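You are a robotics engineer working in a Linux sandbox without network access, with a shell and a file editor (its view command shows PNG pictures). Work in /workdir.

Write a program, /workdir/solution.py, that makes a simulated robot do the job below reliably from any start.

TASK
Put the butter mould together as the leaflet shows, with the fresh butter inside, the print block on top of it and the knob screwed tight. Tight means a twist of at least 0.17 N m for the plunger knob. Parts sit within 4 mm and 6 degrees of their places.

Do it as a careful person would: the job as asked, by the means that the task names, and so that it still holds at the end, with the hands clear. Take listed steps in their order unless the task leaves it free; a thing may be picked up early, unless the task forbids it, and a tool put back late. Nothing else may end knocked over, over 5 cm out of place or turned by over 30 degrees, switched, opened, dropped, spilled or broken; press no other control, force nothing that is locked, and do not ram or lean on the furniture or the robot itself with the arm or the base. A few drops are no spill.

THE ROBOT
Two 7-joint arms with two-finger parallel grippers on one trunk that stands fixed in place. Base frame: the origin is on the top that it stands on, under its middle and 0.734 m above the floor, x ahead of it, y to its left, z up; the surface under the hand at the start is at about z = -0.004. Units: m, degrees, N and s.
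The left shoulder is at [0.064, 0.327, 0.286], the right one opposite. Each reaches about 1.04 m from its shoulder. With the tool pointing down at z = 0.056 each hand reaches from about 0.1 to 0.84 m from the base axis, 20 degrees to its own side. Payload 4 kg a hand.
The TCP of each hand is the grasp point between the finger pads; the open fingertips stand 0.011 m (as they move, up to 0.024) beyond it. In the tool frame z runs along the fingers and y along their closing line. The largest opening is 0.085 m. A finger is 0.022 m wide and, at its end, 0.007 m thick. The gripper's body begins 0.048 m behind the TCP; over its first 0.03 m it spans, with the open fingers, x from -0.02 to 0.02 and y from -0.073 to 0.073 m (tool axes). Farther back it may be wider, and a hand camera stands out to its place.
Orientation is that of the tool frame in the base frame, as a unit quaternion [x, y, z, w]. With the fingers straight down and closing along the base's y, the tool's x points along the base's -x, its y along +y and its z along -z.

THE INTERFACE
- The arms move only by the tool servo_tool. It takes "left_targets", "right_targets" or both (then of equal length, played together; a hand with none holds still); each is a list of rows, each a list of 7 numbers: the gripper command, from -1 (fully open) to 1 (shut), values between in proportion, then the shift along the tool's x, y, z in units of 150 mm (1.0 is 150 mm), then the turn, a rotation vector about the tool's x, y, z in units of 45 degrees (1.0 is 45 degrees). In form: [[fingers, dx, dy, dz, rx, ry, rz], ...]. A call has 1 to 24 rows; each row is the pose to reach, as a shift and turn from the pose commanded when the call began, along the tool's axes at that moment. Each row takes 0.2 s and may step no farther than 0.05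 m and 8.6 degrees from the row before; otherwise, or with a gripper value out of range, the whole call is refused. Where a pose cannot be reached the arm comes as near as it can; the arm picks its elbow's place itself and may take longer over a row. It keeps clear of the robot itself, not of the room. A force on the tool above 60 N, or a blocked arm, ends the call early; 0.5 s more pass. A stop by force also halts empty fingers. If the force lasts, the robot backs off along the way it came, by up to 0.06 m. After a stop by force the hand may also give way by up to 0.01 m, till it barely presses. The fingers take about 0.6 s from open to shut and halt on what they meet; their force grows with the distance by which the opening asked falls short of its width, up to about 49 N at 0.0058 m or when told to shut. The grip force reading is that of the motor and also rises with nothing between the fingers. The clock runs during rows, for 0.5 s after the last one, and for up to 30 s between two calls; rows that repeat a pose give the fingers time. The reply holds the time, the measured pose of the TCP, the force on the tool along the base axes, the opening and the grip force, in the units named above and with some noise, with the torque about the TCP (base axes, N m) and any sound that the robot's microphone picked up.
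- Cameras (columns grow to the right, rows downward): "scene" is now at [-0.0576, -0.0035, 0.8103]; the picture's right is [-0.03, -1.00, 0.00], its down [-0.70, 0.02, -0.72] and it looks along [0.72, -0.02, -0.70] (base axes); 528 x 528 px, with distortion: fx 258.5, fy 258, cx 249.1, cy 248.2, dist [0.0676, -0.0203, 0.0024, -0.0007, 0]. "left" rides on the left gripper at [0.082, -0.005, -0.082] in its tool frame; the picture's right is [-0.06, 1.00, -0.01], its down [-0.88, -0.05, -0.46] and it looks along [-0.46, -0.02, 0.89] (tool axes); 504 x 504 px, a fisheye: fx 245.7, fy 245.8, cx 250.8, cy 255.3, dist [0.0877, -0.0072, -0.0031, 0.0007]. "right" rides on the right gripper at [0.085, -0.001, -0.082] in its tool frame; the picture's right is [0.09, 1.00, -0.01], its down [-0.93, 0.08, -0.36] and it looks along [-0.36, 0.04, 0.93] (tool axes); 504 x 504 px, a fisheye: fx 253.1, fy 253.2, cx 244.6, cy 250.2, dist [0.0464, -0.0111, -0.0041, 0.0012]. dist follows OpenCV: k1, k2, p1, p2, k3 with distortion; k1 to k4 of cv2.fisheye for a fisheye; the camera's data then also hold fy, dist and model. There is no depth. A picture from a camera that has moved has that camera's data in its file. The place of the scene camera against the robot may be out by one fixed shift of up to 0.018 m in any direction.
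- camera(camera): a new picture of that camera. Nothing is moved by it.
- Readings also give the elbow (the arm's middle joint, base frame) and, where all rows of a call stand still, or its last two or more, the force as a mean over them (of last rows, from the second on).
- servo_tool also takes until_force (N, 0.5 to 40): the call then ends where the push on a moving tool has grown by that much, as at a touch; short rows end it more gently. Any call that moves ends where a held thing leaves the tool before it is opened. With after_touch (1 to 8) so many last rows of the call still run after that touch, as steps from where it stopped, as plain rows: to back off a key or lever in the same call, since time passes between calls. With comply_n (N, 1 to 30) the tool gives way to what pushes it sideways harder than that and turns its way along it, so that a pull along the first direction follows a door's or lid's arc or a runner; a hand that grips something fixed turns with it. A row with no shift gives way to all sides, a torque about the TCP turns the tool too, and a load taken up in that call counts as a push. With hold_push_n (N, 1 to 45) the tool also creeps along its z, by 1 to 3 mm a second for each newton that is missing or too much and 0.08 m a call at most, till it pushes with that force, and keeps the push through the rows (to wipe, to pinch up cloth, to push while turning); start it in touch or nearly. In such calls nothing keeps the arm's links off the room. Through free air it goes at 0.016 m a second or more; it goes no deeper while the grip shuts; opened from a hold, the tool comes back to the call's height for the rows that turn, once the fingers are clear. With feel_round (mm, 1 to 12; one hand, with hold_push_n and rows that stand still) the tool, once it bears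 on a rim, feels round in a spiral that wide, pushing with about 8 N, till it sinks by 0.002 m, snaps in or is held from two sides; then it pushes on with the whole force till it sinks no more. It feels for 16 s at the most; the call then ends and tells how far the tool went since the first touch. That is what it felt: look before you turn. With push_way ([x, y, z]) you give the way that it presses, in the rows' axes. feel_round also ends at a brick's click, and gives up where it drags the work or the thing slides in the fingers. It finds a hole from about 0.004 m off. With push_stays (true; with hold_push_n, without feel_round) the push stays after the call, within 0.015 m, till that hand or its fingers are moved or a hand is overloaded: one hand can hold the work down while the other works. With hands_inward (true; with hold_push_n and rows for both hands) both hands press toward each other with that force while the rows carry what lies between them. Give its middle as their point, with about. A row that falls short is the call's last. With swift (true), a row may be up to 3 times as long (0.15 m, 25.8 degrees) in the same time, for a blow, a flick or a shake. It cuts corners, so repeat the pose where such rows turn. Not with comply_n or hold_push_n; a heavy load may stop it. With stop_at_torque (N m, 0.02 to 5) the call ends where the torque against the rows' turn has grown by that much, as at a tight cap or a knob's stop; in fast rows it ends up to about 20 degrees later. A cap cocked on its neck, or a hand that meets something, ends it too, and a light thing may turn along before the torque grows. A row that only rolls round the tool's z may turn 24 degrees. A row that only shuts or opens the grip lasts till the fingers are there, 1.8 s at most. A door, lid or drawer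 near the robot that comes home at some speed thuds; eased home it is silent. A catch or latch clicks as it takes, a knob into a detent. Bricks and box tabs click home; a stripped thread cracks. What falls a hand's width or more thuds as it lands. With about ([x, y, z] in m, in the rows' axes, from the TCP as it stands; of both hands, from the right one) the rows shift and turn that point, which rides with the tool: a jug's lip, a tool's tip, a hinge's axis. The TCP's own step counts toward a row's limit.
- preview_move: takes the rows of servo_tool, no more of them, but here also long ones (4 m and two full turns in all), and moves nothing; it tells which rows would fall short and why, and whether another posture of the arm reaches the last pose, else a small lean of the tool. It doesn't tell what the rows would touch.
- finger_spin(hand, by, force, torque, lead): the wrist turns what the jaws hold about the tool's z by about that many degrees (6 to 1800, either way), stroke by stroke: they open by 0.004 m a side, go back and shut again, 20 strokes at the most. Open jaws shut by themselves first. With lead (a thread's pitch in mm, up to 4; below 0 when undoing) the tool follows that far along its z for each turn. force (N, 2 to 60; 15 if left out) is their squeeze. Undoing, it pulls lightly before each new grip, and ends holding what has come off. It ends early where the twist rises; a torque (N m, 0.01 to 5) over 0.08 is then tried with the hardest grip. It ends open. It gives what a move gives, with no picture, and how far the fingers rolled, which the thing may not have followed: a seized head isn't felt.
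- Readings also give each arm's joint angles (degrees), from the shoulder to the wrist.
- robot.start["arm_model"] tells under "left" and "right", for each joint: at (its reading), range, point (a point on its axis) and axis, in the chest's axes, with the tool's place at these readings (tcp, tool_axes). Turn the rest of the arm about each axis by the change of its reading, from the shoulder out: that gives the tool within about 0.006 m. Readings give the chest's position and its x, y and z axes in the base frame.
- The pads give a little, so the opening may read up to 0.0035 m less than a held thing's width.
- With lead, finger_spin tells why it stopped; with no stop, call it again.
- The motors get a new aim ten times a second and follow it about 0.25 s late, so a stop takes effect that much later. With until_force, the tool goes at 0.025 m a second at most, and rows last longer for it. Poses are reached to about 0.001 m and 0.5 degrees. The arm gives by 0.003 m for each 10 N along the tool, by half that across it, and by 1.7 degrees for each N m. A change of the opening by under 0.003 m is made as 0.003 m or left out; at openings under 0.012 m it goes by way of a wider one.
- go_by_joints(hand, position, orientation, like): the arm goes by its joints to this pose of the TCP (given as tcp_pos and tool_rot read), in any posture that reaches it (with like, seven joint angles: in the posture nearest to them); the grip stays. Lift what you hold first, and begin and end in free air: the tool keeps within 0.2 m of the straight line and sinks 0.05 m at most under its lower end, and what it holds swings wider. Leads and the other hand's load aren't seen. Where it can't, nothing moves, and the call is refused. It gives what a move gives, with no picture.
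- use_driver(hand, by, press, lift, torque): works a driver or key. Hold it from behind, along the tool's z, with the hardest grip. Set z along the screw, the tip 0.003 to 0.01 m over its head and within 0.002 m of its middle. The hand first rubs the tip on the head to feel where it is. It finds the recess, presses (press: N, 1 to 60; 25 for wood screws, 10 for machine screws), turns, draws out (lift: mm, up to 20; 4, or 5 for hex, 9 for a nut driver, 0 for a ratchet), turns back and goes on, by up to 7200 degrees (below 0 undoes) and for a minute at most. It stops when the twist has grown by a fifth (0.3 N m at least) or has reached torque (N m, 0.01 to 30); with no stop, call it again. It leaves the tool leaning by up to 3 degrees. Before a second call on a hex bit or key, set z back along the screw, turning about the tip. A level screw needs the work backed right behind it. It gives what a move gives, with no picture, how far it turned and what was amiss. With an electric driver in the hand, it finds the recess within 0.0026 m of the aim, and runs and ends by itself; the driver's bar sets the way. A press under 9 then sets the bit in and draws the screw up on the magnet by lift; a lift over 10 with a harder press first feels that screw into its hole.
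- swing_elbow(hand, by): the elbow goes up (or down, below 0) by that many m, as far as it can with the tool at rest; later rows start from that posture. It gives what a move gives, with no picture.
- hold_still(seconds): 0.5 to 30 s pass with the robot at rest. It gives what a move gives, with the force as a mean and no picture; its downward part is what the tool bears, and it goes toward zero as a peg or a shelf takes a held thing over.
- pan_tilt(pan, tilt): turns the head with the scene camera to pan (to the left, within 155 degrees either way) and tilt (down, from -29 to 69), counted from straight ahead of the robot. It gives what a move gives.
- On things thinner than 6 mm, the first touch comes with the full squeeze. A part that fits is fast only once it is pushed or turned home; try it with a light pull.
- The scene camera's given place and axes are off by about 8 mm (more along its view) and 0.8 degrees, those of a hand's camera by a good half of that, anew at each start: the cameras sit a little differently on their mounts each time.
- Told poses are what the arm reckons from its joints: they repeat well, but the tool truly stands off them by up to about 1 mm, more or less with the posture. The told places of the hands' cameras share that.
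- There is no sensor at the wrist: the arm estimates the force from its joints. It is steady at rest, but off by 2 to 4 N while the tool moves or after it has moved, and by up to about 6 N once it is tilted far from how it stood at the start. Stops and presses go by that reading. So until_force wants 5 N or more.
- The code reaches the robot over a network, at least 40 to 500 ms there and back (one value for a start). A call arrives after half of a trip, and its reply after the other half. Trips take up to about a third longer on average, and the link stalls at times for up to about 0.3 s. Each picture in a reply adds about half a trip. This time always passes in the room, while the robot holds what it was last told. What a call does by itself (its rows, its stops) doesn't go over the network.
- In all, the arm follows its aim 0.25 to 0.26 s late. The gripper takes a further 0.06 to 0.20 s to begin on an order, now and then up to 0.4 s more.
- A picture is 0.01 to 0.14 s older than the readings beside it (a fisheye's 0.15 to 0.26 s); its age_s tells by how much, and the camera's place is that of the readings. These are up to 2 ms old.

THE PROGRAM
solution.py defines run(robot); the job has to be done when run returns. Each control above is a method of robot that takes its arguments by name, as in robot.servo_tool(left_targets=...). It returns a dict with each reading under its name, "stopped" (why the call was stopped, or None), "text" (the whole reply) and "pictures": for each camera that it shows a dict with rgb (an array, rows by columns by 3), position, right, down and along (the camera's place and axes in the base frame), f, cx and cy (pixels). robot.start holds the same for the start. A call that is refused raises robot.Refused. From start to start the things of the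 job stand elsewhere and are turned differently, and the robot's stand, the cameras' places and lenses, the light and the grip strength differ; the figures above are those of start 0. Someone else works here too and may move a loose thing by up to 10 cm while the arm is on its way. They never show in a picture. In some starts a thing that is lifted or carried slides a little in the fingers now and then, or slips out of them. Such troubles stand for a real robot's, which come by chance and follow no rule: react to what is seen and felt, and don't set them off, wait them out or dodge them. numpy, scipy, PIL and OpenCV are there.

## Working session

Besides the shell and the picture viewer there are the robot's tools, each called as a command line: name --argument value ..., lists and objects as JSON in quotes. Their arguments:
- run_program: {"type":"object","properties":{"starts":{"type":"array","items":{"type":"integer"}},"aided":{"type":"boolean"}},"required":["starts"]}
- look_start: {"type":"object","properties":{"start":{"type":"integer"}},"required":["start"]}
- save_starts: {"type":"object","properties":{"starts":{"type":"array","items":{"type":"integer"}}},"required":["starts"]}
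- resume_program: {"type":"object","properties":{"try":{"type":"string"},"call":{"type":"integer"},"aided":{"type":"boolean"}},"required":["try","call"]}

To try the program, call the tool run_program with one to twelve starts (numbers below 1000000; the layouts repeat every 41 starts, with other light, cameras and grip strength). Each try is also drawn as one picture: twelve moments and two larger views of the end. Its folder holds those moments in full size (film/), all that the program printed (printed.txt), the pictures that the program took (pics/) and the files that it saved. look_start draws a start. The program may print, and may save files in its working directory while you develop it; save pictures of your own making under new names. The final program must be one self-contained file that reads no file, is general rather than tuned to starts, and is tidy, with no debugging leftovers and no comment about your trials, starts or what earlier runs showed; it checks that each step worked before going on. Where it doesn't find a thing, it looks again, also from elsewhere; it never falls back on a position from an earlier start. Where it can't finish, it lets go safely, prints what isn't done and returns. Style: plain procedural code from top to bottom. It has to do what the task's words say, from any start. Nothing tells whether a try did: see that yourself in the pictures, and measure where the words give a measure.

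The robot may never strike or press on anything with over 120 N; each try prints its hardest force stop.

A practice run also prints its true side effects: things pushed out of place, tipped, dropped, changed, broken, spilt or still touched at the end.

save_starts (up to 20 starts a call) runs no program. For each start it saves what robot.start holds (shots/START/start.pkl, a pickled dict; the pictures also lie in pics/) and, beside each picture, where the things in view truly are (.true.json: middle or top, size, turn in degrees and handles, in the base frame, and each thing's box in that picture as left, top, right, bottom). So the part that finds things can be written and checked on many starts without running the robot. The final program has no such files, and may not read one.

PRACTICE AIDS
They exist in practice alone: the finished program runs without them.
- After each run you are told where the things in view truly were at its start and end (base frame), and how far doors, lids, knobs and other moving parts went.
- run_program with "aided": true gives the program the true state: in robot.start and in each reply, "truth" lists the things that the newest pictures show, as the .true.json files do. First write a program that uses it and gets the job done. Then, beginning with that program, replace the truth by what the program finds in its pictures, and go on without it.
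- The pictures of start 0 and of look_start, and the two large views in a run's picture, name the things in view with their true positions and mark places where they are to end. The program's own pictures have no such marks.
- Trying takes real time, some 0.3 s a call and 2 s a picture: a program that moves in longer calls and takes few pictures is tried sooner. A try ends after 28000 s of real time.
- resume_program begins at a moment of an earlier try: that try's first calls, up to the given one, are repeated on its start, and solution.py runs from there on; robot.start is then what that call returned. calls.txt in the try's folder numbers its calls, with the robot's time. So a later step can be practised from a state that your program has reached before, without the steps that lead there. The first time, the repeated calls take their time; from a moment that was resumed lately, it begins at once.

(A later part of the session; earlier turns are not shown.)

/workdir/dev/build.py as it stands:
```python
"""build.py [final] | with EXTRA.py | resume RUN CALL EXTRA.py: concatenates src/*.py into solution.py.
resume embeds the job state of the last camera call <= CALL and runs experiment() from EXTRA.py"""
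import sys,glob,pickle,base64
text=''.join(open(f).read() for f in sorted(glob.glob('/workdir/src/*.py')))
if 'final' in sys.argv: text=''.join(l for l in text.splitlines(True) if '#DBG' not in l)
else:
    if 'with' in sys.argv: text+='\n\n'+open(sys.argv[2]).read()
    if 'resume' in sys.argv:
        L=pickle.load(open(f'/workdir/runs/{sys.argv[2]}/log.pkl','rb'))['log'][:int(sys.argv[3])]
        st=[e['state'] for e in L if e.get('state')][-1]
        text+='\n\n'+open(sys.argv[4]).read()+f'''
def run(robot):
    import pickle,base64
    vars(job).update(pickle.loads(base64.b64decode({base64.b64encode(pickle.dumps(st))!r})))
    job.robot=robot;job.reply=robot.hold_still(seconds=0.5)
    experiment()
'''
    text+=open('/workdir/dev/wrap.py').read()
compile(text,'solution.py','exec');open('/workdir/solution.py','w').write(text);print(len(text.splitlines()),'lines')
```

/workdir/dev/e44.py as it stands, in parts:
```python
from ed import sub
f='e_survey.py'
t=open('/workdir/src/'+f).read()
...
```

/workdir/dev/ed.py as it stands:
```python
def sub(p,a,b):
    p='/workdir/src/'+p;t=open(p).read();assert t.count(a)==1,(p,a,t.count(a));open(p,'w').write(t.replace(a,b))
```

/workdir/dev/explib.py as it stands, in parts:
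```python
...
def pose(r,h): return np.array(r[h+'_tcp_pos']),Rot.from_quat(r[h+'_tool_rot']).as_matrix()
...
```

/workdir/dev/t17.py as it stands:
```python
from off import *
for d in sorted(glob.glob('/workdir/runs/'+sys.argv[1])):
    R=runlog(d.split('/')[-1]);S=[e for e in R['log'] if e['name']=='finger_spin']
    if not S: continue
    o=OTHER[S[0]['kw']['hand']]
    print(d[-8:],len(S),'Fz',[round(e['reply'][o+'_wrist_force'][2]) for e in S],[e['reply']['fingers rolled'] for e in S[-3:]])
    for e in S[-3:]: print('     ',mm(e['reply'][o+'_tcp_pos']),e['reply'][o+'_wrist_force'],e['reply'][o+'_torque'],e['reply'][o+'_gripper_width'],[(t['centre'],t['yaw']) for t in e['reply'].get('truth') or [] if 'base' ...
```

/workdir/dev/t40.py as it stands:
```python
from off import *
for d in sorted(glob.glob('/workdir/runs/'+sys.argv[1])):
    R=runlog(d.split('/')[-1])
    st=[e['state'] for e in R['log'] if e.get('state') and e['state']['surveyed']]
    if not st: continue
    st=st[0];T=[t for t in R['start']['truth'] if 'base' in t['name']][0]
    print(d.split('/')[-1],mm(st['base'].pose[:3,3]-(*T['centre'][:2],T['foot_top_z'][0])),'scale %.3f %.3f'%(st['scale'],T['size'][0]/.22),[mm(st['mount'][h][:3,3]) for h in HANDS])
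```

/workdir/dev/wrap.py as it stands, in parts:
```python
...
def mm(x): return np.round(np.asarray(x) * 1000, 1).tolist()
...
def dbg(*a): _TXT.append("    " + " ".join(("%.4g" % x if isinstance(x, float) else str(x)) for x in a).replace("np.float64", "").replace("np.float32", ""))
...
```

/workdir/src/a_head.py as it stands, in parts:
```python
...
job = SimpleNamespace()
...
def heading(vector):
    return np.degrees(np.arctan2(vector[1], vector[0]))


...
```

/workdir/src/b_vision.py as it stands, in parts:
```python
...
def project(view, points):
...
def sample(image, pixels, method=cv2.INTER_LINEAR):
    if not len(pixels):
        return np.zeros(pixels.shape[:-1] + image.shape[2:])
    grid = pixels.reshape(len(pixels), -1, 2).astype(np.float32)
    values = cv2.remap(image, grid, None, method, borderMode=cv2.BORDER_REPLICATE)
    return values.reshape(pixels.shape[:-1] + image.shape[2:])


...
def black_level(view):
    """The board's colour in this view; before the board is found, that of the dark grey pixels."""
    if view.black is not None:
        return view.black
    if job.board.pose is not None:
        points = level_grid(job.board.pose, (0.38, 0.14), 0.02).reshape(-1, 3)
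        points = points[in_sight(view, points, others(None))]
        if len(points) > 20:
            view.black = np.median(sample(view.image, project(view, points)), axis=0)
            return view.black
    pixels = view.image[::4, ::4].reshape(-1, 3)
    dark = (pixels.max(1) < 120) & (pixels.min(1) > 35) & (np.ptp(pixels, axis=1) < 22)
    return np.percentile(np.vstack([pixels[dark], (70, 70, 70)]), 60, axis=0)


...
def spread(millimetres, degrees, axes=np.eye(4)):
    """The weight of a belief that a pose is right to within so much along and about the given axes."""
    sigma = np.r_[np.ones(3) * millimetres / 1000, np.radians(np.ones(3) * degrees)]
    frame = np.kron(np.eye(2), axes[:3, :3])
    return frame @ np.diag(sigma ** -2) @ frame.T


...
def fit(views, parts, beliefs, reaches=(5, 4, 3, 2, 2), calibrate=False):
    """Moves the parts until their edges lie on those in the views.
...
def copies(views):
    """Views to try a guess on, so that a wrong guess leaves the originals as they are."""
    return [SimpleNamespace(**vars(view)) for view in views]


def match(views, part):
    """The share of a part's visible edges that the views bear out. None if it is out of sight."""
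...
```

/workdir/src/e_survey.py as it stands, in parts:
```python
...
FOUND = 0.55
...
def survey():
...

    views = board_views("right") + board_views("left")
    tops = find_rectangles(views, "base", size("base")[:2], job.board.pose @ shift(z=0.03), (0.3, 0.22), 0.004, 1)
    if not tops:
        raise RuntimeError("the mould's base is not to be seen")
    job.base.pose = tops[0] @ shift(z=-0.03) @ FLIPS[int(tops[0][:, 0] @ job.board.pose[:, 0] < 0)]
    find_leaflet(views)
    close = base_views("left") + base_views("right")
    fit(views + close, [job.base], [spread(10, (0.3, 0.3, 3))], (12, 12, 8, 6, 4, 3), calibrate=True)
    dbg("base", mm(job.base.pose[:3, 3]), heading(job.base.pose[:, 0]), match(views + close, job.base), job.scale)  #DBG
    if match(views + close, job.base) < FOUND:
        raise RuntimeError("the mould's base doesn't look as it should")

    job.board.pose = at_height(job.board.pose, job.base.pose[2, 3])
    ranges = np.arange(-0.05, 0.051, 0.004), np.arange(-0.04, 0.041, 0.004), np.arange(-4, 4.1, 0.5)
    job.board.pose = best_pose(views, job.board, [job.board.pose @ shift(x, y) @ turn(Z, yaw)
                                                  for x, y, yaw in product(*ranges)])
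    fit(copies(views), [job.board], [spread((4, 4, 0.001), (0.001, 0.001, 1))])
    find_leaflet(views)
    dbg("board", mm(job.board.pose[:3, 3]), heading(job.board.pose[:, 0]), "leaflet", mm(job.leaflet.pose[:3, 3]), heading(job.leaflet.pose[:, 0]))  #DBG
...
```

```bash
cd /workdir/dev && cat > e50.py <<'EOF'
from ed import sub
sub('e_survey.py','''    fit(views + close, [job.base], [spread(10, (0.3, 0.3, 3))], (12, 12, 8, 6, 4, 3), calibrate=True)
    dbg("base", mm(job.base.pose[:3, 3]), heading(job.base.pose[:, 0]), match(views + close, job.base), job.scale)  #DBG
    if match(views + close, job.base) < FOUND:
''','''    for reach in (12, 12, 8, 6):
        tried = copies(views + close)
        fit(tried, [job.base], [spread(10, (0.3, 0.3, 3))], (reach, 6, 4), calibrate=True)
    dbg("base", mm(job.base.pose[:3, 3]), heading(job.base.pose[:, 0]), match(tried, job.base), job.scale)  #DBG
    if (match(tried, job.base) or 0) < FOUND:
''')
sub('b_vision.py','''            view.black = np.median(sample(view.image, project(view, points)), axis=0)
''','''            colours = sample(view.image, project(view, points))
            view.black = np.median(colours[colours[:, 0] <= 1.8 * np.percentile(colours[:, 0], 25)], axis=0)
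''')
EOF
python3 e50.py && cd .. && python3 dev/build.py
```

```text
1846 lines
```

run_program --starts '[45,47,50,51,54,55,58,59,60,61,62,67]' --aided true

```text
start 45: the program ran to its end; ended at 1018 s after 441 calls; force stops 0; side effects: none; picture: runs/038_start45/film.png
truly, at the start (base frame, m): mould base middle [0.478, 0.053, 0.022], turned 41.0 degrees; long mould side middle [0.255, -0.091, 0.039], turned 41.0 degrees; short mould end middle [0.373, -0.123, 0.033], turned 41.0 degrees; yoke middle [0.281, -0.145, 0.022], turned 164.0 degrees; long mould side middle [0.65, 0.257, 0.039], turned 41.0 degrees; short mould end middle [0.666, 0.135, 0.033], turned -139.0 degrees; yoke middle [0.704, 0.205, 0.022], turned 117.0 degrees; block of fresh butter middle [0.431, -0.19, 0.026], turned 129.0 degrees; print block middle [0.62, -0.001, 0.026], turned -46.0 degrees; plunger knob middle [0.822, 0.039, 0.013], turned 17.0 degrees; black work board middle [0.516, 0.01, 0.007], turned 41.0 degrees; butter mould leaflet middle [0.277, 0.193, 0.128], turned 42.0 degrees
truly, at the end (base frame, m): mould base middle [0.479, 0.053, 0.022], turned 41.0 degrees; long mould side middle [0.5, 0.029, 0.057], turned 41.0 degrees; short mould end middle [0.438, 0.017, 0.062], turned -139.0 degrees; yoke middle [0.424, 0.005, 0.082], turned -139.0 degrees; long mould side middle [0.458, 0.077, 0.057], turned -139.0 degrees; short mould end middle [0.52, 0.088, 0.062], turned -139.0 degrees; yoke middle [0.534, 0.101, 0.082], turned 41.0 degrees; print block middle [0.479, 0.052, 0.095], turned 41.0 degrees; plunger knob middle [0.479, 0.052, 0.121], turned -3.0 degrees; butter mould leaflet middle [0.277, 0.193, 0.128], turned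 42.0 degrees
The mould is together and the knob is tight.
cpu 51 calls 441

start 47: the program ran to its end; ended at 1081 s after 488 calls; force stops 0; side effects: none; picture: runs/038_start47/film.png
truly, at the start (base frame, m): mould base middle [0.449, 0.039, 0.02], turned 41.0 degrees; long mould side middle [0.232, -0.1, 0.037], turned 41.0 degrees; short mould end middle [0.347, -0.131, 0.032], turned 41.0 degrees; yoke middle [0.35, -0.284, 0.02], turned -10.0 degrees; long mould side middle [0.616, 0.234, 0.037], turned 41.0 degrees; short mould end middle [0.631, 0.116, 0.032], turned -141.0 degrees; yoke middle [0.804, 0.141, 0.02], turned 119.0 degrees; block of fresh butter middle [0.669, -0.034, 0.025], turned -164.0 degrees; print block middle [0.485, -0.179, 0.025], turned -8.0 degrees; plunger knob middle [0.611, 0.176, 0.024], turned -74.0 degrees; butter mould leaflet middle [0.267, 0.218, 0.128], turned 38.0 degrees; black work board middle [0.486, -0.004, 0.006], turned 41.0 degrees
truly, at the end (base frame, m): mould base middle [0.45, 0.038, 0.02], turned 41.0 degrees; long mould side middle [0.47, 0.014, 0.054], turned 41.0 degrees; short mould end middle [0.41, 0.004, 0.06], turned -140.0 degrees; yoke middle [0.397, -0.008, 0.079], turned 41.0 degrees; long mould side middle [0.43, 0.062, 0.054], turned -139.0 degrees; short mould end middle [0.49, 0.072, 0.06], turned -140.0 degrees; yoke middle [0.504, 0.084, 0.079], turned 41.0 degrees; print block middle [0.45, 0.038, 0.091], turned 41.0 degrees; plunger knob middle [0.45, 0.038, 0.116], turned 72.0 degrees; butter mould leaflet middle [0.267, 0.218, 0.128], turned 38.0 degrees
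Setback: the side is not where it was.
The mould is together and the knob is tight.
cpu 94 calls 488

start 50: the program ran to its end; ended at 780 s after 405 calls; force stops 0; side effects: none; picture: runs/038_start50/film.png
truly, at the start (base frame, m): mould base middle [0.422, 0.048, 0.024], turned 42.0 degrees; long mould side middle [0.198, -0.098, 0.042], turned 42.0 degrees; short mould end middle [0.318, -0.129, 0.036], turned 42.0 degrees; yoke middle [0.464, -0.191, 0.024], turned 140.0 degrees; long mould side middle [0.594, 0.253, 0.042], turned 42.0 degrees; short mould end middle [0.612, 0.155, 0.036], turned 51.0 degrees; yoke middle [0.702, 0.138, 0.024], turned -135.0 degrees; block of fresh butter middle [0.587, -0.102, 0.029], turned 49.0 degrees; print block middle [0.572, -0.027, 0.029], turned -141.0 degrees; plunger knob middle [0.706, 0.051, 0.027], turned 170.0 degrees; black work board middle [0.461, 0.004, 0.009], turned 42.0 degrees; butter mould leaflet middle [0.259, 0.224, 0.13], turned 40.0 degrees
truly, at the end (base frame, m): mould base middle [0.423, 0.048, 0.024], turned 42.0 degrees; long mould side middle [0.444, 0.024, 0.059], turned 42.0 degrees; short mould end middle [0.382, 0.012, 0.065], turned -139.0 degrees; yoke middle [0.367, 0.0, 0.085], turned -138.0 degrees; long mould side middle [0.401, 0.073, 0.059], turned -138.0 degrees; short mould end middle [0.464, 0.084, 0.065], turned 41.0 degrees; yoke middle [0.477, 0.097, 0.085], turned -138.0 degrees; print block middle [0.422, 0.048, 0.097], turned -137.0 degrees; plunger knob middle [0.422, 0.048, 0.123], turned 156.0 degrees; butter mould leaflet middle [0.259, 0.224, 0.13], turned 40.0 degrees
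The mould is together and the knob is tight.
cpu 48 calls 405

start 51: the program ran to its end; ended at 929 s after 409 calls; force stops 0; side effects: none; picture: runs/038_start51/film.png
truly, at the start (base frame, m): mould base middle [0.439, 0.022, 0.019], turned 43.0 degrees; long mould side middle [0.226, -0.122, 0.036], turned 43.0 degrees; short mould end middle [0.342, -0.151, 0.03], turned 43.0 degrees; yoke middle [0.488, -0.154, 0.019], turned 118.0 degrees; long mould side middle [0.602, 0.223, 0.036], turned -138.0 degrees; short mould end middle [0.62, 0.105, 0.03], turned -137.0 degrees; yoke middle [0.736, 0.193, 0.019], turned 94.0 degrees; block of fresh butter middle [0.343, -0.305, 0.023], turned -142.0 degrees; print block middle [0.606, -0.034, 0.023], turned 81.0 degrees; plunger knob middle [0.666, 0.053, 0.022], turned 177.0 degrees; butter mould leaflet middle [0.28, 0.224, 0.126], turned 47.0 degrees; black work board middle [0.478, -0.019, 0.004], turned 43.0 degrees
truly, at the end (base frame, m): mould base middle [0.441, 0.021, 0.019], turned 42.0 degrees; long mould side middle [0.462, -0.002, 0.053], turned 42.0 degrees; short mould end middle [0.403, -0.014, 0.058], turned 41.0 degrees; yoke middle [0.389, -0.026, 0.077], turned 42.0 degrees; long mould side middle [0.421, 0.045, 0.053], turned -138.0 degrees; short mould end middle [0.48, 0.056, 0.058], turned -139.0 degrees; yoke middle [0.494, 0.069, 0.077], turned 42.0 degrees; print block middle [0.441, 0.021, 0.089], turned 43.0 degrees; plunger knob middle [0.441, 0.021, 0.115], turned -84.0 degrees; butter mould leaflet middle [0.28, 0.224, 0.126], turned 47.0 degrees
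The mould is together and the knob is tight.
cpu 46 calls 409

start 54: the program ran to its end; ended at 1098 s after 454 calls; force stops 0; side effects: none; picture: runs/038_start54/film.png
truly, at the start (base frame, m): mould base middle [0.437, 0.035, 0.022], turned 43.0 degrees; long mould side middle [0.22, -0.117, 0.04], turned 43.0 degrees; short mould end middle [0.339, -0.144, 0.034], turned 43.0 degrees; yoke middle [0.382, -0.283, 0.022], turned -54.0 degrees; long mould side middle [0.602, 0.243, 0.04], turned 43.0 degrees; short mould end middle [0.622, 0.122, 0.034], turned -139.0 degrees; yoke middle [0.707, 0.267, 0.022], turned -49.0 degrees; block of fresh butter middle [0.293, -0.213, 0.027], turned -151.0 degrees; print block middle [0.632, -0.039, 0.027], turned 20.0 degrees; plunger knob middle [0.754, 0.054, 0.026], turned 100.0 degrees; butter mould leaflet middle [0.285, 0.226, 0.129], turned 45.0 degrees; black work board middle [0.477, -0.008, 0.008], turned 43.0 degrees
truly, at the end (base frame, m): mould base middle [0.439, 0.034, 0.022], turned 43.0 degrees; long mould side middle [0.461, 0.01, 0.057], turned 43.0 degrees; short mould end middle [0.399, -0.003, 0.063], turned -137.0 degrees; yoke middle [0.385, -0.016, 0.083], turned 43.0 degrees; long mould side middle [0.417, 0.057, 0.057], turned -137.0 degrees; short mould end middle [0.479, 0.07, 0.063], turned -138.0 degrees; yoke middle [0.492, 0.083, 0.083], turned -137.0 degrees; print block middle [0.44, 0.034, 0.095], turned 43.0 degrees; plunger knob middle [0.44, 0.034, 0.121], turned -113.0 degrees; butter mould leaflet middle [0.285, 0.226, 0.129], turned 45.0 degrees
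Setback: the butter slipped out of the fingers.
The mould is together and the knob is tight.
cpu 56 calls 454

start 55: the program ran to its end; ended at 870 s after 410 calls; force stops 0; side effects: none; picture: runs/038_start55/film.png
truly, at the start (base frame, m): mould base middle [0.488, -0.035, 0.025], turned 85.0 degrees; long mould side middle [0.428, -0.296, 0.043], turned 85.0 degrees; short mould end middle [0.536, -0.236, 0.037], turned 85.0 degrees; yoke middle [0.59, -0.372, 0.025], turned -49.0 degrees; long mould side middle [0.47, 0.233, 0.043], turned 85.0 degrees; short mould end middle [0.557, 0.178, 0.037], turned -85.0 degrees; yoke middle [0.692, 0.26, 0.025], turned -53.0 degrees; block of fresh butter middle [0.637, -0.252, 0.03], turned 82.0 degrees; print block middle [0.632, 0.004, 0.03], turned -90.0 degrees; plunger knob middle [0.62, 0.185, 0.029], turned -101.0 degrees; black work board middle [0.547, -0.039, 0.011], turned 85.0 degrees; butter mould leaflet middle [0.242, 0.064, 0.132], turned 81.0 degrees
truly, at the end (base frame, m): mould base middle [0.489, -0.035, 0.025], turned 85.0 degrees; long mould side middle [0.521, -0.038, 0.061], turned 85.0 degrees; short mould end middle [0.485, -0.09, 0.067], turned 85.0 degrees; yoke middle [0.483, -0.108, 0.086], turned -95.0 degrees; long mould side middle [0.457, -0.032, 0.061], turned -95.0 degrees; short mould end middle [0.494, 0.019, 0.067], turned -95.0 degrees; yoke middle [0.495, 0.039, 0.086], turned -95.0 degrees; print block middle [0.489, -0.035, 0.099], turned -93.0 degrees; plunger knob middle [0.489, -0.035, 0.125], turned -110.0 degrees
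The mould is together and the knob is tight.
cpu 45 calls 410

start 58: the program ran to its end; ended at 1358 s after 529 calls; force stops 0; side effects: none; picture: runs/038_start58/film.png
truly, at the start (base frame, m): mould base middle [0.379, 0.035, 0.018], turned 46.0 degrees; long mould side middle [0.18, -0.12, 0.035], turned 46.0 degrees; short mould end middle [0.295, -0.14, 0.029], turned 46.0 degrees; yoke middle [0.333, -0.248, 0.018], turned -94.0 degrees; long mould side middle [0.524, 0.241, 0.035], turned 46.0 degrees; short mould end middle [0.558, 0.145, 0.029], turned -126.0 degrees; yoke middle [0.621, 0.183, 0.018], turned 50.0 degrees; block of fresh butter middle [0.599, 0.042, 0.023], turned 32.0 degrees; print block middle [0.421, -0.171, 0.023], turned -126.0 degrees; plunger knob middle [0.489, 0.32, 0.01], turned -126.0 degrees; butter mould leaflet middle [0.187, 0.198, 0.126], turned 44.0 degrees; black work board middle [0.419, -0.003, 0.004], turned 46.0 degrees
truly, at the end (base frame, m): mould base middle [0.381, 0.034, 0.018], turned 46.0 degrees; long mould side middle [0.359, 0.055, 0.051], turned -134.0 degrees; short mould end middle [0.345, -0.003, 0.057], turned 45.0 degrees; yoke middle [0.332, -0.015, 0.075], turned 46.0 degrees; long mould side middle [0.403, 0.013, 0.051], turned 46.0 degrees; short mould end middle [0.416, 0.071, 0.057], turned -135.0 degrees; yoke middle [0.428, 0.084, 0.075], turned 46.0 degrees; print block middle [0.381, 0.034, 0.087], turned -134.0 degrees; plunger knob middle [0.381, 0.034, 0.112], turned -156.0 degrees
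Setback: the end slipped out of the fingers.
The mould is together and the knob is tight.
cpu 102 calls 529

start 59: the program ran to its end; ended at 774 s after 412 calls; force stops 0; side effects: none; picture: runs/038_start59/film.png
truly, at the start (base frame, m): mould base middle [0.431, 0.042, 0.023], turned 50.0 degrees; long mould side middle [0.238, -0.131, 0.04], turned 50.0 degrees; short mould end middle [0.357, -0.143, 0.035], turned 50.0 degrees; yoke middle [0.253, -0.247, 0.023], turned -30.0 degrees; long mould side middle [0.574, 0.273, 0.04], turned 50.0 degrees; short mould end middle [0.599, 0.148, 0.035], turned -130.0 degrees; yoke middle [0.698, 0.241, 0.023], turned 70.0 degrees; block of fresh butter middle [0.526, -0.145, 0.028], turned -2.0 degrees; print block middle [0.617, -0.024, 0.028], turned 52.0 degrees; plunger knob middle [0.658, 0.122, 0.026], turned 29.0 degrees; butter mould leaflet middle [0.267, 0.244, 0.13], turned 41.0 degrees; black work board middle [0.475, 0.006, 0.009], turned 50.0 degrees
truly, at the end (base frame, m): mould base middle [0.433, 0.041, 0.023], turned 50.0 degrees; long mould side middle [0.456, 0.02, 0.057], turned 50.0 degrees; short mould end middle [0.398, 0.001, 0.063], turned 49.0 degrees; yoke middle [0.478, 0.095, 0.082], turned 50.0 degrees; long mould side middle [0.409, 0.062, 0.057], turned -130.0 degrees; short mould end middle [0.466, 0.081, 0.063], turned -131.0 degrees; yoke middle [0.387, -0.014, 0.082], turned 50.0 degrees; print block middle [0.432, 0.041, 0.094], turned 52.0 degrees; plunger knob middle [0.432, 0.041, 0.12], turned 130.0 degrees; butter mould leaflet middle [0.267, 0.244, 0.13], turned 41.0 degrees
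The mould is together and the knob is tight.
cpu 44 calls 412

start 60: the program ran to its end; ended at 938 s after 422 calls; force stops 0; side effects: none; picture: runs/038_start60/film.png
truly, at the start (base frame, m): mould base middle [0.489, -0.002, 0.022], turned 93.0 degrees; long mould side middle [0.465, -0.272, 0.039], turned 93.0 degrees; short mould end middle [0.565, -0.197, 0.033], turned 93.0 degrees; yoke middle [0.407, -0.319, 0.016], turned 155.0 degrees; long mould side middle [0.434, 0.262, 0.039], turned 93.0 degrees; short mould end middle [0.542, 0.199, 0.033], turned 92.0 degrees; yoke middle [0.608, 0.314, 0.022], turned -78.0 degrees; block of fresh butter middle [0.675, -0.053, 0.027], turned -165.0 degrees; print block middle [0.706, 0.17, 0.027], turned -86.0 degrees; plunger knob middle [0.682, 0.248, 0.025], turned -31.0 degrees; butter mould leaflet middle [0.246, 0.038, 0.127], turned 97.0 degrees; black work board middle [0.548, 0.001, 0.007], turned 93.0 degrees
truly, at the end (base frame, m): mould base middle [0.49, -0.003, 0.022], turned 93.0 degrees; long mould side middle [0.457, -0.006, 0.057], turned -87.0 degrees; short mould end middle [0.493, -0.059, 0.063], turned 93.0 degrees; yoke middle [0.487, 0.07, 0.083], turned -87.0 degrees; long mould side middle [0.523, -0.002, 0.057], turned 93.0 degrees; short mould end middle [0.487, 0.051, 0.063], turned 93.0 degrees; yoke middle [0.494, -0.078, 0.083], turned -87.0 degrees; print block middle [0.49, -0.005, 0.096], turned -86.0 degrees; plunger knob middle [0.49, -0.005, 0.122], turned 30.0 degrees
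Not done: print block not in its place.
cpu 48 calls 422

start 61: the program ran to its end; ended at 973 s after 480 calls; force stops 0; side effects: none; picture: runs/038_start61/film.png
truly, at the start (base frame, m): mould base middle [0.411, 0.006, 0.024], turned 38.0 degrees; long mould side middle [0.182, -0.126, 0.041], turned 38.0 degrees; short mould end middle [0.298, -0.164, 0.036], turned 38.0 degrees; yoke middle [0.338, -0.29, 0.024], turned 104.0 degrees; long mould side middle [0.602, 0.175, 0.041], turned 44.0 degrees; short mould end middle [0.608, 0.099, 0.036], turned -125.0 degrees; yoke middle [0.783, 0.096, 0.024], turned -100.0 degrees; block of fresh butter middle [0.563, -0.09, 0.029], turned -145.0 degrees; print block middle [0.466, -0.192, 0.029], turned 159.0 degrees; plunger knob middle [0.674, -0.037, 0.027], turned -67.0 degrees; butter mould leaflet middle [0.235, 0.168, 0.13], turned 36.0 degrees; black work board middle [0.447, -0.04, 0.009], turned 38.0 degrees
truly, at the end (base frame, m): mould base middle [0.413, 0.005, 0.024], turned 38.0 degrees; long mould side middle [0.394, 0.03, 0.059], turned -142.0 degrees; short mould end middle [0.371, -0.028, 0.065], turned -142.0 degrees; yoke middle [0.356, -0.04, 0.084], turned -142.0 degrees; long mould side middle [0.432, -0.021, 0.059], turned 38.0 degrees; short mould end middle [0.455, 0.038, 0.065], turned -143.0 degrees; yoke middle [0.47, 0.05, 0.084], turned -142.0 degrees; print block middle [0.413, 0.005, 0.097], turned -142.0 degrees; plunger knob middle [0.413, 0.005, 0.122], turned 105.0 degrees
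Setback: the side slipped out of the fingers.
The mould is together and the knob is tight.
cpu 71 calls 480

start 62: the program ran to its end; ended at 859 s after 409 calls; force stops 0; side effects: none; picture: runs/038_start62/film.png
truly, at the start (base frame, m): mould base middle [0.437, -0.086, 0.021], turned 92.0 degrees; long mould side middle [0.405, -0.354, 0.039], turned 92.0 degrees; short mould end middle [0.507, -0.282, 0.033], turned -90.0 degrees; yoke middle [0.504, -0.408, 0.021], turned 117.0 degrees; long mould side middle [0.391, 0.179, 0.039], turned 92.0 degrees; short mould end middle [0.482, 0.113, 0.033], turned 91.0 degrees; yoke middle [0.473, 0.245, 0.021], turned -73.0 degrees; block of fresh butter middle [0.646, -0.262, 0.026], turned -132.0 degrees; print block middle [0.607, -0.004, 0.026], turned 74.0 degrees; plunger knob middle [0.618, 0.212, 0.024], turned -157.0 degrees; black work board middle [0.497, -0.085, 0.006], turned 92.0 degrees; butter mould leaflet middle [0.189, -0.055, 0.127], turned 89.0 degrees
truly, at the end (base frame, m): mould base middle [0.438, -0.087, 0.021], turned 91.0 degrees; long mould side middle [0.406, -0.088, 0.056], turned -89.0 degrees; short mould end middle [0.44, -0.142, 0.062], turned -89.0 degrees; yoke middle [0.44, -0.161, 0.082], turned 91.0 degrees; long mould side middle [0.471, -0.087, 0.056], turned 91.0 degrees; short mould end middle [0.437, -0.033, 0.062], turned 91.0 degrees; yoke middle [0.436, -0.013, 0.082], turned -89.0 degrees; print block middle [0.439, -0.087, 0.095], turned 91.0 degrees; plunger knob middle [0.439, -0.087, 0.121], turned 126.0 degrees
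The mould is together and the knob is tight.
cpu 44 calls 409

start 67: the program ran to its end; ended at 1008 s after 413 calls; force stops 0; side effects: none; picture: runs/038_start67/film.png
truly, at the start (base frame, m): mould base middle [0.497, 0.009, 0.021], turned 94.0 degrees; long mould side middle [0.475, -0.262, 0.039], turned -86.0 degrees; short mould end middle [0.574, -0.186, 0.033], turned -86.0 degrees; yoke middle [0.689, -0.184, 0.021], turned -37.0 degrees; long mould side middle [0.414, 0.29, 0.039], turned 95.0 degrees; short mould end middle [0.548, 0.211, 0.033], turned -86.0 degrees; yoke middle [0.487, 0.313, 0.021], turned 175.0 degrees; block of fresh butter middle [0.704, 0.056, 0.026], turned 21.0 degrees; print block middle [0.702, -0.07, 0.026], turned 58.0 degrees; plunger knob middle [0.656, 0.199, 0.024], turned -178.0 degrees; black work board middle [0.556, 0.013, 0.006], turned 94.0 degrees; butter mould leaflet middle [0.239, 0.052, 0.127], turned 90.0 degrees
truly, at the end (base frame, m): mould base middle [0.498, 0.008, 0.021], turned 94.0 degrees; long mould side middle [0.53, 0.009, 0.057], turned 94.0 degrees; short mould end middle [0.501, -0.047, 0.063], turned -87.0 degrees; yoke middle [0.502, -0.066, 0.083], turned -86.0 degrees; long mould side middle [0.465, 0.006, 0.057], turned -86.0 degrees; short mould end middle [0.495, 0.063, 0.063], turned -87.0 degrees; yoke middle [0.493, 0.082, 0.083], turned 94.0 degrees; print block middle [0.498, 0.009, 0.096], turned 93.0 degrees; plunger knob middle [0.498, 0.009, 0.122], turned 89.0 degrees
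The mould is together and the knob is tight.
cpu 45 calls 413
```

```bash
cd /workdir && tail -32 runs/038_start60/log.txt | cut -c1-260; cd dev; python3 t40.py '038_*'; grep -h felt ../runs/038_*/log.txt; python3 t17.py '038_*'
```

```text
405 camera ['left']
    track base *0.94 d[-0.5, -0.1, -0.0] r[-0.0, 0.0, -0.0] | 0.94 
    guides ['d[-0.5, 0.2, 0.1] r[-0.0, -0.0, -0.1]', 'd[0.0, -1.6, -0.1] r[-0.1, 0.1, -0.3]', 'd[-2.1, 1.5, 0.1] r[0.4, -0.4, -1.6]'] last d[-0.8, 0.4, 0.0] r[-0.0, -0.0, -0.1]
406 t885.6 servo r  p[489.8, -3.5, 144.5] F[-0.6, 1.7, -1.4] w48.8 g0.1
407 t900.0 finge r {'by': 170, 'lead': 1.2410203722414364, 'torque': 0.35} p[489.3, -4.4, 144.7] F[0.9, 1.6, -0.7] w48.8 g0.1 q[22, 43, -28, 80, 21, 62, 60] ['fingers rolled: 41.0', 'strokes: 2', 'stopped: the twist at the wrist rose to the torque asked for']
408 t901.4 servo r  p[490.2, -4.4, 144.5] F[-0.1, 0.7, -1.5] w48.8 g0.0
409 t913.5 finge r {'by': 170, 'lead': 1.2410203722414364, 'torque': 0.35} p[489.9, -4.5, 144.1] F[-0.7, 0.1, -0.4] w48.8 g0.0 q[21, 43, -29, 80, 22, 62, 63] ['fingers rolled: 2.0', 'strokes: 2', 'stopped: the twist at the wrist rose to the torque asked for']
410 t914.7 servo r  p[489.9, -4.5, 144.3] F[-0.5, 0.2, -0.5] w57.7 g0.0
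411 t916.4 servo r  p[490.1, -4.2, 184.7] F[-2.5, -0.1, -0.9] w57.7 g0.0
412 t917.8 servo r  p[490.1, -4.3, 184.7] F[-2.1, 0.4, -0.8] w85.1 g0.2
413 t919.4 servo l  p[483.2, 98.5, 52.9] F[-0.6, 1.1, 0.9] w84.7 g0.0
414 t921.0 servo l  p[480.3, 137.1, 99.4] F[-1.5, 0.6, -0.5] w84.7 g0.1
415 t922.8 servo l  p[480.3, 137.4, 190.4] F[0.0, 1.9, -0.7] w84.7 g0.1
416 t926.4 go_by l  p[603.5, 196.8, 254.4] F[-2.4, 0.9, 1.6] w84.7 g0.0 q[-1, 48, 1, 50, -28, 98, -59]
418 camera ['right']
419 camera ['left']
    track base *0.86 d[0.5, 0.3, -0.0] r[0.0, 0.0, 0.0] | 0.86 
    guides ['d[-0.9, -0.2, 0.1] r[-0.1, -0.0, -0.1]', 'd[0.4, 0.1, -0.1] r[-0.1, 0.1, -0.3]', 'd[-1.7, 0.5, 0.1] r[0.4, -0.4, -1.3]'] last d[0.5, -0.2, -0.0] r[0.0, 0.0, 0.3]
    track knob *0.58 d[-1.0, -0.9, -0.7] r[0.0, -0.1, -0.0] | 0.60 
    track side *0.69 d[-0.2, -0.6, -0.6] r[-0.0, 0.0, 0.0] | 0.69 
    sits ('side', 0, -33, 18, 0) [0.8, -1.1, -0.4] d[-1.1, -0.8, -0.4] r[-0.1, 0.0, -0.1]
    track side *0.69 d[0.1, 0.5, -0.1] r[-0.1, 0.0, 0.0] | 0.69 
    sits ('side', 0, 33, 18, 180) [0.8, -0.5, -0.2] d[0.5, 0.6, -0.2] r[-0.2, 0.1, -0.3]
    track yoke *0.77 d[-0.5, -0.1, -0.1] r[0.1, -0.5, 0.7] | 0.78 
    sits ('yoke', -75, 0, 61, 90) [-0.0, -0.2, -0.3] d[0.1, 0.1, -0.3] r[-0.1, -0.3, -0.1]
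    track yoke *0.86 d[1.1, 0.5, 0.4] r[-0.1, 0.0, 0.2] | 0.85 
    sits ('yoke', 75, 0, 61, 90) [0.3, -0.4, -0.3] d[0.4, -0.6, -0.3] r[-0.6, -0.4, 0.3]
    track print block 0.63  | *0.73 d[-1.8, -1.3, -2.1] r[-0.7, 0.4, 1.5]
    sits ('print block', 0, 0, 70, 0) [0.8, -3.5, -2.0] d[-3.6, -0.7, -2.0] r[-0.4, -0.0, 0.1]
420 t930.0 servo r  p[490.1, -4.3, 189.7] F[-1.1, -0.1, -2.4] w85.1 g0.0
421 t934.2 go_by r  p[420.3, -440.1, 380.2] F[-0.9, 0.0, -1.1] w85.1 g0.1 q[-15, 8, 2, 84, 0, 88, 1]
422 t938.1 go_by l  p[419.6, 480.6, 380.1] F[0.6, 0.2, 0.4] w84.7 g0.0 q[-20, 10, 4, 82, 0, 88, 0]
038_start45 [-0.9, 0.3, 0.3] scale 0.974 0.973 [[-0.4, -1.4, -2.3], [3.2, -0.7, -9.0]]
038_start47 [-0.0, -0.3, 0.6] scale 0.942 0.941 [[-0.9, 2.0, -0.4], [0.4, -1.4, 3.4]]
038_start50 [-0.4, 0.1, 0.8] scale 0.978 0.977 [[-1.0, -0.1, -4.2], [-4.0, -1.0, -4.5]]
038_start51 [0.4, 0.6, 1.4] scale 0.944 0.945 [[2.0, -0.6, 8.2], [-3.8, -3.3, 2.4]]
038_start54 [0.4, -0.5, 0.5] scale 0.972 0.973 [[-5.3, -0.5, -4.4], [-1.9, -0.2, -5.0]]
038_start55 [0.4, 0.5, 0.1] scale 0.985 0.982 [[-3.2, 1.5, -6.5], [4.9, -4.0, 8.6]]
038_start58 [-0.1, 0.4, 1.4] scale 0.923 0.923 [[1.1, 0.2, 6.3], [-0.3, 3.1, 8.2]]
038_start59 [-0.1, -0.5, 0.6] scale 0.947 0.950 [[0.1, 2.7, -3.6], [1.1, 2.9, -6.4]]
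038_start60 [-0.4, -0.5, 0.1] scale 0.993 0.991 [[2.8, 5.4, -1.1], [-3.1, -0.5, -1.7]]
038_start61 [-0.6, -0.5, 0.6] scale 0.970 0.968 [[2.9, -0.5, 2.2], [1.6, 2.7, -1.4]]
038_start62 [0.7, 0.0, 0.5] scale 0.987 0.986 [[0.8, -0.5, 6.9], [-1.3, 0.3, -1.6]]
038_start67 [-0.2, -1.2, 0.6] scale 0.994 0.995 [[3.5, -2.9, -2.5], [1.1, -7.6, -6.5]]
    felt -0 [-1.2, -2.2, 2.3] [-4.0, -56.0, 0.0]
    felt 0.1 [0.2, -1.4, 1.3] [48.0, -64.0, 0.0]
    felt -0 [-0.6, -0.3, 0.6] [144.0, -44.0, 0.0]
    felt -0 [-0.5, 0.3, 1.3] [16.0, -56.0, 0.0]
    felt 0.3 [-0.5, -0.2, 1.6] [120.0, -44.0, 0.0]
    felt -0.5 [-0.4, -0.2, 1.9] [144.0, -52.0, 0.0]
    felt -0.2 [-1.3, 0.1, -0.5] [44.0, -68.0, 0.0]
    felt 0.2 [0.2, -0.7, 1.2] [112.0, -44.0, 0.0]
    felt -1 [-1.2, 0.4, 0.6] [112.0, -64.0, 0.0]
    felt 0.6 [-0.3, -0.8, 0.4] [132.0, -44.0, 0.0]
    felt -1.1 [0.2, -0.8, 2.0] [140.0, -52.0, 0.0]
    felt -0.5 [-0.6, -0.9, 0.9] [108.0, -52.0, 0.0]
_start45 14 Fz [29, 29, 29, 29, 28, 28, 28, 28, 28, 28, 28, 28, 28, 28] [170.0, 135.0, 3.0]
      [553.4, 116.8, 50.6] [-2.2, 0.6, 28.2] [0.23, 0.47, -0.11] 0.0861 [([0.479, 0.053, 0.021], 41.0)] 
      [553.5, 116.8, 50.6] [-1.9, 0.6, 28.3] [0.24, 0.46, -0.09] 0.0861 [([0.479, 0.053, 0.021], 41.0)] e asked for
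      [553.6, 116.8, 50.6] [-1.9, 0.6, 28.2] [0.22, 0.45, -0.06] 0.0861 [([0.479, 0.053, 0.021], 41.0)] e asked for
_start47 15 Fz [31, 31, 31, 30, 30, 30, 30, 30, 30, 30, 30, 30, 30, 30, 30] [170.0, 136.0, 2.0]
      [523.6, 100.1, 49.9] [-5.9, -1.2, 29.8] [0.58, -0.28, 0.44] 0.0857 [([0.45, 0.038, 0.02], 41.0)] 
      [523.7, 100.1, 49.9] [-6.3, -1.4, 29.7] [0.57, -0.23, 0.34] 0.0857 [([0.45, 0.038, 0.02], 41.0)] e asked for
      [523.8, 100.1, 49.9] [-6.0, -1.6, 29.6] [0.58, -0.23, 0.29] 0.0857 [([0.45, 0.038, 0.02], 41.0)] e asked for
_start50 12 Fz [29, 29, 29, 28, 28, 28, 28, 28, 28, 28, 30, 30] [170.0, 120.0, 2.0]
      [497.7, 113.0, 52.8] [-3.6, -0.1, 28.3] [0.49, -0.15, 0.09] 0.0857 [([0.423, 0.048, 0.024], 42.0)] 
      [498.1, 112.5, 52.8] [-4.4, 0.1, 30.2] [0.53, -0.09, 0.06] 0.0857 [([0.423, 0.048, 0.024], 42.0)] e asked for
      [498.3, 112.6, 52.7] [-4.4, 0.2, 30.1] [0.53, -0.11, 0.07] 0.086 [([0.423, 0.048, 0.024], 42.0)] e asked for
_start51 13 Fz [31, 31, 30, 30, 30, 30, 30, 30, 30, 30, 29, 29, 29] [170.0, 170.0, 2.0]
      [513.0, 86.1, 47.6] [-3.2, 2.0, 29.4] [0.4, 0.02, 0.12] 0.0855 [([0.441, 0.021, 0.019], 42.0)] 
      [513.1, 86.1, 47.6] [-3.1, 1.8, 29.4] [0.38, 0.01, 0.16] 0.0855 [([0.441, 0.021, 0.019], 42.0)] 
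      [513.2, 86.2, 47.5] [-2.8, 1.6, 29.3] [0.41, 0.0, 0.13] 0.0855 [([0.441, 0.021, 0.019], 42.0)] e asked for
_start54 13 Fz [30, 30, 30, 30, 30, 30, 29, 29, 29, 29, 29, 29, 29] [170.0, 114.0, 2.0]
      [511.1, 101.1, 52.1] [-7.3, 3.1, 29.0] [0.21, -0.12, 0.18] 0.0856 [([0.439, 0.034, 0.022], 43.0)] 
      [511.3, 101.0, 52.1] [-6.9, 2.9, 28.8] [0.21, -0.11, 0.18] 0.0856 [([0.439, 0.034, 0.022], 43.0)] e asked for
      [511.6, 101.1, 52.2] [-6.6, 2.7, 28.8] [0.21, -0.12, 0.18] 0.0856 [([0.439, 0.034, 0.022], 43.0)] e asked for
_start55 12 Fz [32, 30, 30, 30, 29, 29, 29, 29, 29, 29, 29, 29] [170.0, 91.0, 3.0]
      [498.5, 63.9, 55.2] [-3.7, 1.4, 29.2] [-0.07, 0.42, 0.25] 0.086 [([0.489, -0.035, 0.025], 85.0)] 
      [498.5, 64.2, 55.1] [-3.5, 1.1, 29.3] [-0.03, 0.43, 0.24] 0.086 [([0.489, -0.035, 0.025], 85.0)] e asked for
      [498.5, 64.2, 55.1] [-3.5, 1.0, 29.3] [-0.04, 0.41, 0.26] 0.086 [([0.489, -0.035, 0.025], 85.0)] e asked for
_start58 16 Fz [30, 29, 30, 29, 29, 29, 29, 29, 29, 29, 29, 29, 29, 29, 29, 28] [170.0, 113.0, 3.0]
      [445.8, 102.2, 47.1] [-4.0, 0.8, 28.6] [0.23, -0.13, 0.09] 0.0857 [([0.381, 0.034, 0.018], 46.0)] 
      [445.9, 102.2, 47.1] [-3.8, 0.8, 28.6] [0.23, -0.16, 0.08] 0.0857 [([0.381, 0.034, 0.018], 46.0)] e asked for
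      [446.0, 102.1, 47.1] [-3.7, 0.5, 28.5] [0.24, -0.14, 0.08] 0.0857 [([0.381, 0.034, 0.018], 46.0)] e asked for
_start59 13 Fz [30, 30, 30, 30, 29, 29, 29, 29, 29, 29, 29, 29, 29] [170.0, 135.0, 2.0]
      [494.3, 114.9, 52.5] [-4.3, 2.2, 28.9] [0.34, 0.16, -0.04] 0.0856 [([0.432, 0.041, 0.023], 50.0)] 
      [494.5, 114.8, 52.5] [-4.0, 2.2, 28.9] [0.31, 0.16, -0.03] 0.0856 [([0.432, 0.041, 0.023], 50.0)] e asked for
      [494.6, 114.7, 52.5] [-3.9, 2.0, 28.7] [0.33, 0.14, -0.03] 0.0856 [([0.433, 0.041, 0.023], 50.0)] e asked for
_start60 14 Fz [29, 29, 29, 29, 29, 29, 29, 29, 29, 29, 29, 28, 28, 29] [170.0, 41.0, 2.0]
      [484.6, 97.4, 51.5] [-4.3, 3.7, 28.5] [0.28, 0.07, 0.53] 0.0855 [([0.49, -0.003, 0.021], 93.0)] 
      [484.6, 97.3, 51.5] [-4.2, 3.8, 28.5] [0.25, 0.11, 0.51] 0.0855 [([0.49, -0.003, 0.021], 93.0)] e asked for
      [484.7, 97.3, 51.5] [-4.0, 3.5, 28.6] [0.29, 0.1, 0.46] 0.0855 [([0.49, -0.003, 0.021], 93.0)] e asked for
_start61 13 Fz [29, 29, 29, 29, 29, 29, 29, 29, 28, 28, 28, 28, 28] [170.0, 136.0, 2.0]
      [489.3, 65.3, 53.3] [-5.1, 1.4, 28.3] [0.41, -0.14, 0.01] 0.0856 [([0.413, 0.005, 0.024], 38.0)] 
      [489.5, 65.2, 53.3] [-4.5, 1.3, 28.3] [0.4, -0.09, 0.0] 0.0856 [([0.413, 0.005, 0.024], 38.0)] e asked for
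      [489.6, 65.1, 53.3] [-4.6, 1.1, 28.1] [0.4, -0.13, 0.02] 0.0856 [([0.413, 0.005, 0.024], 38.0)] e asked for
_start62 12 Fz [30, 29, 29, 29, 29, 29, 29, 29, 28, 28, 28, 28] [170.0, 135.0, 8.0]
      [436.0, 12.6, 50.7] [-1.8, 2.1, 28.5] [-0.13, 0.1, 0.1] 0.0855 [([0.438, -0.087, 0.021], 91.0)] 
      [436.0, 12.5, 50.7] [-1.9, 1.6, 28.3] [-0.12, -0.02, 0.18] 0.0855 [([0.438, -0.087, 0.021], 91.0)] e asked for
      [436.0, 12.5, 50.7] [-1.9, 1.7, 28.2] [-0.14, 0.0, 0.2] 0.0855 [([0.438, -0.087, 0.021], 91.0)] e asked for
_start67 14 Fz [30, 30, 30, 30, 30, 30, 30, 30, 30, 30, 30, 30, 30, 30] [170.0, 170.0, 12.0]
      [491.6, 108.0, 51.6] [1.8, 0.5, 30.1] [0.33, 0.96, -0.39] 0.0854 [([0.497, 0.008, 0.021], 94.0)] 
      [491.6, 108.0, 51.6] [1.8, 0.4, 30.1] [0.35, 0.94, -0.37] 0.0854 [([0.498, 0.008, 0.021], 94.0)] 
      [491.7, 108.0, 51.6] [1.8, 0.3, 30.2] [0.36, 0.94, -0.37] 0.0854 [([0.498, 0.008, 0.021], 94.0)] e asked for
```

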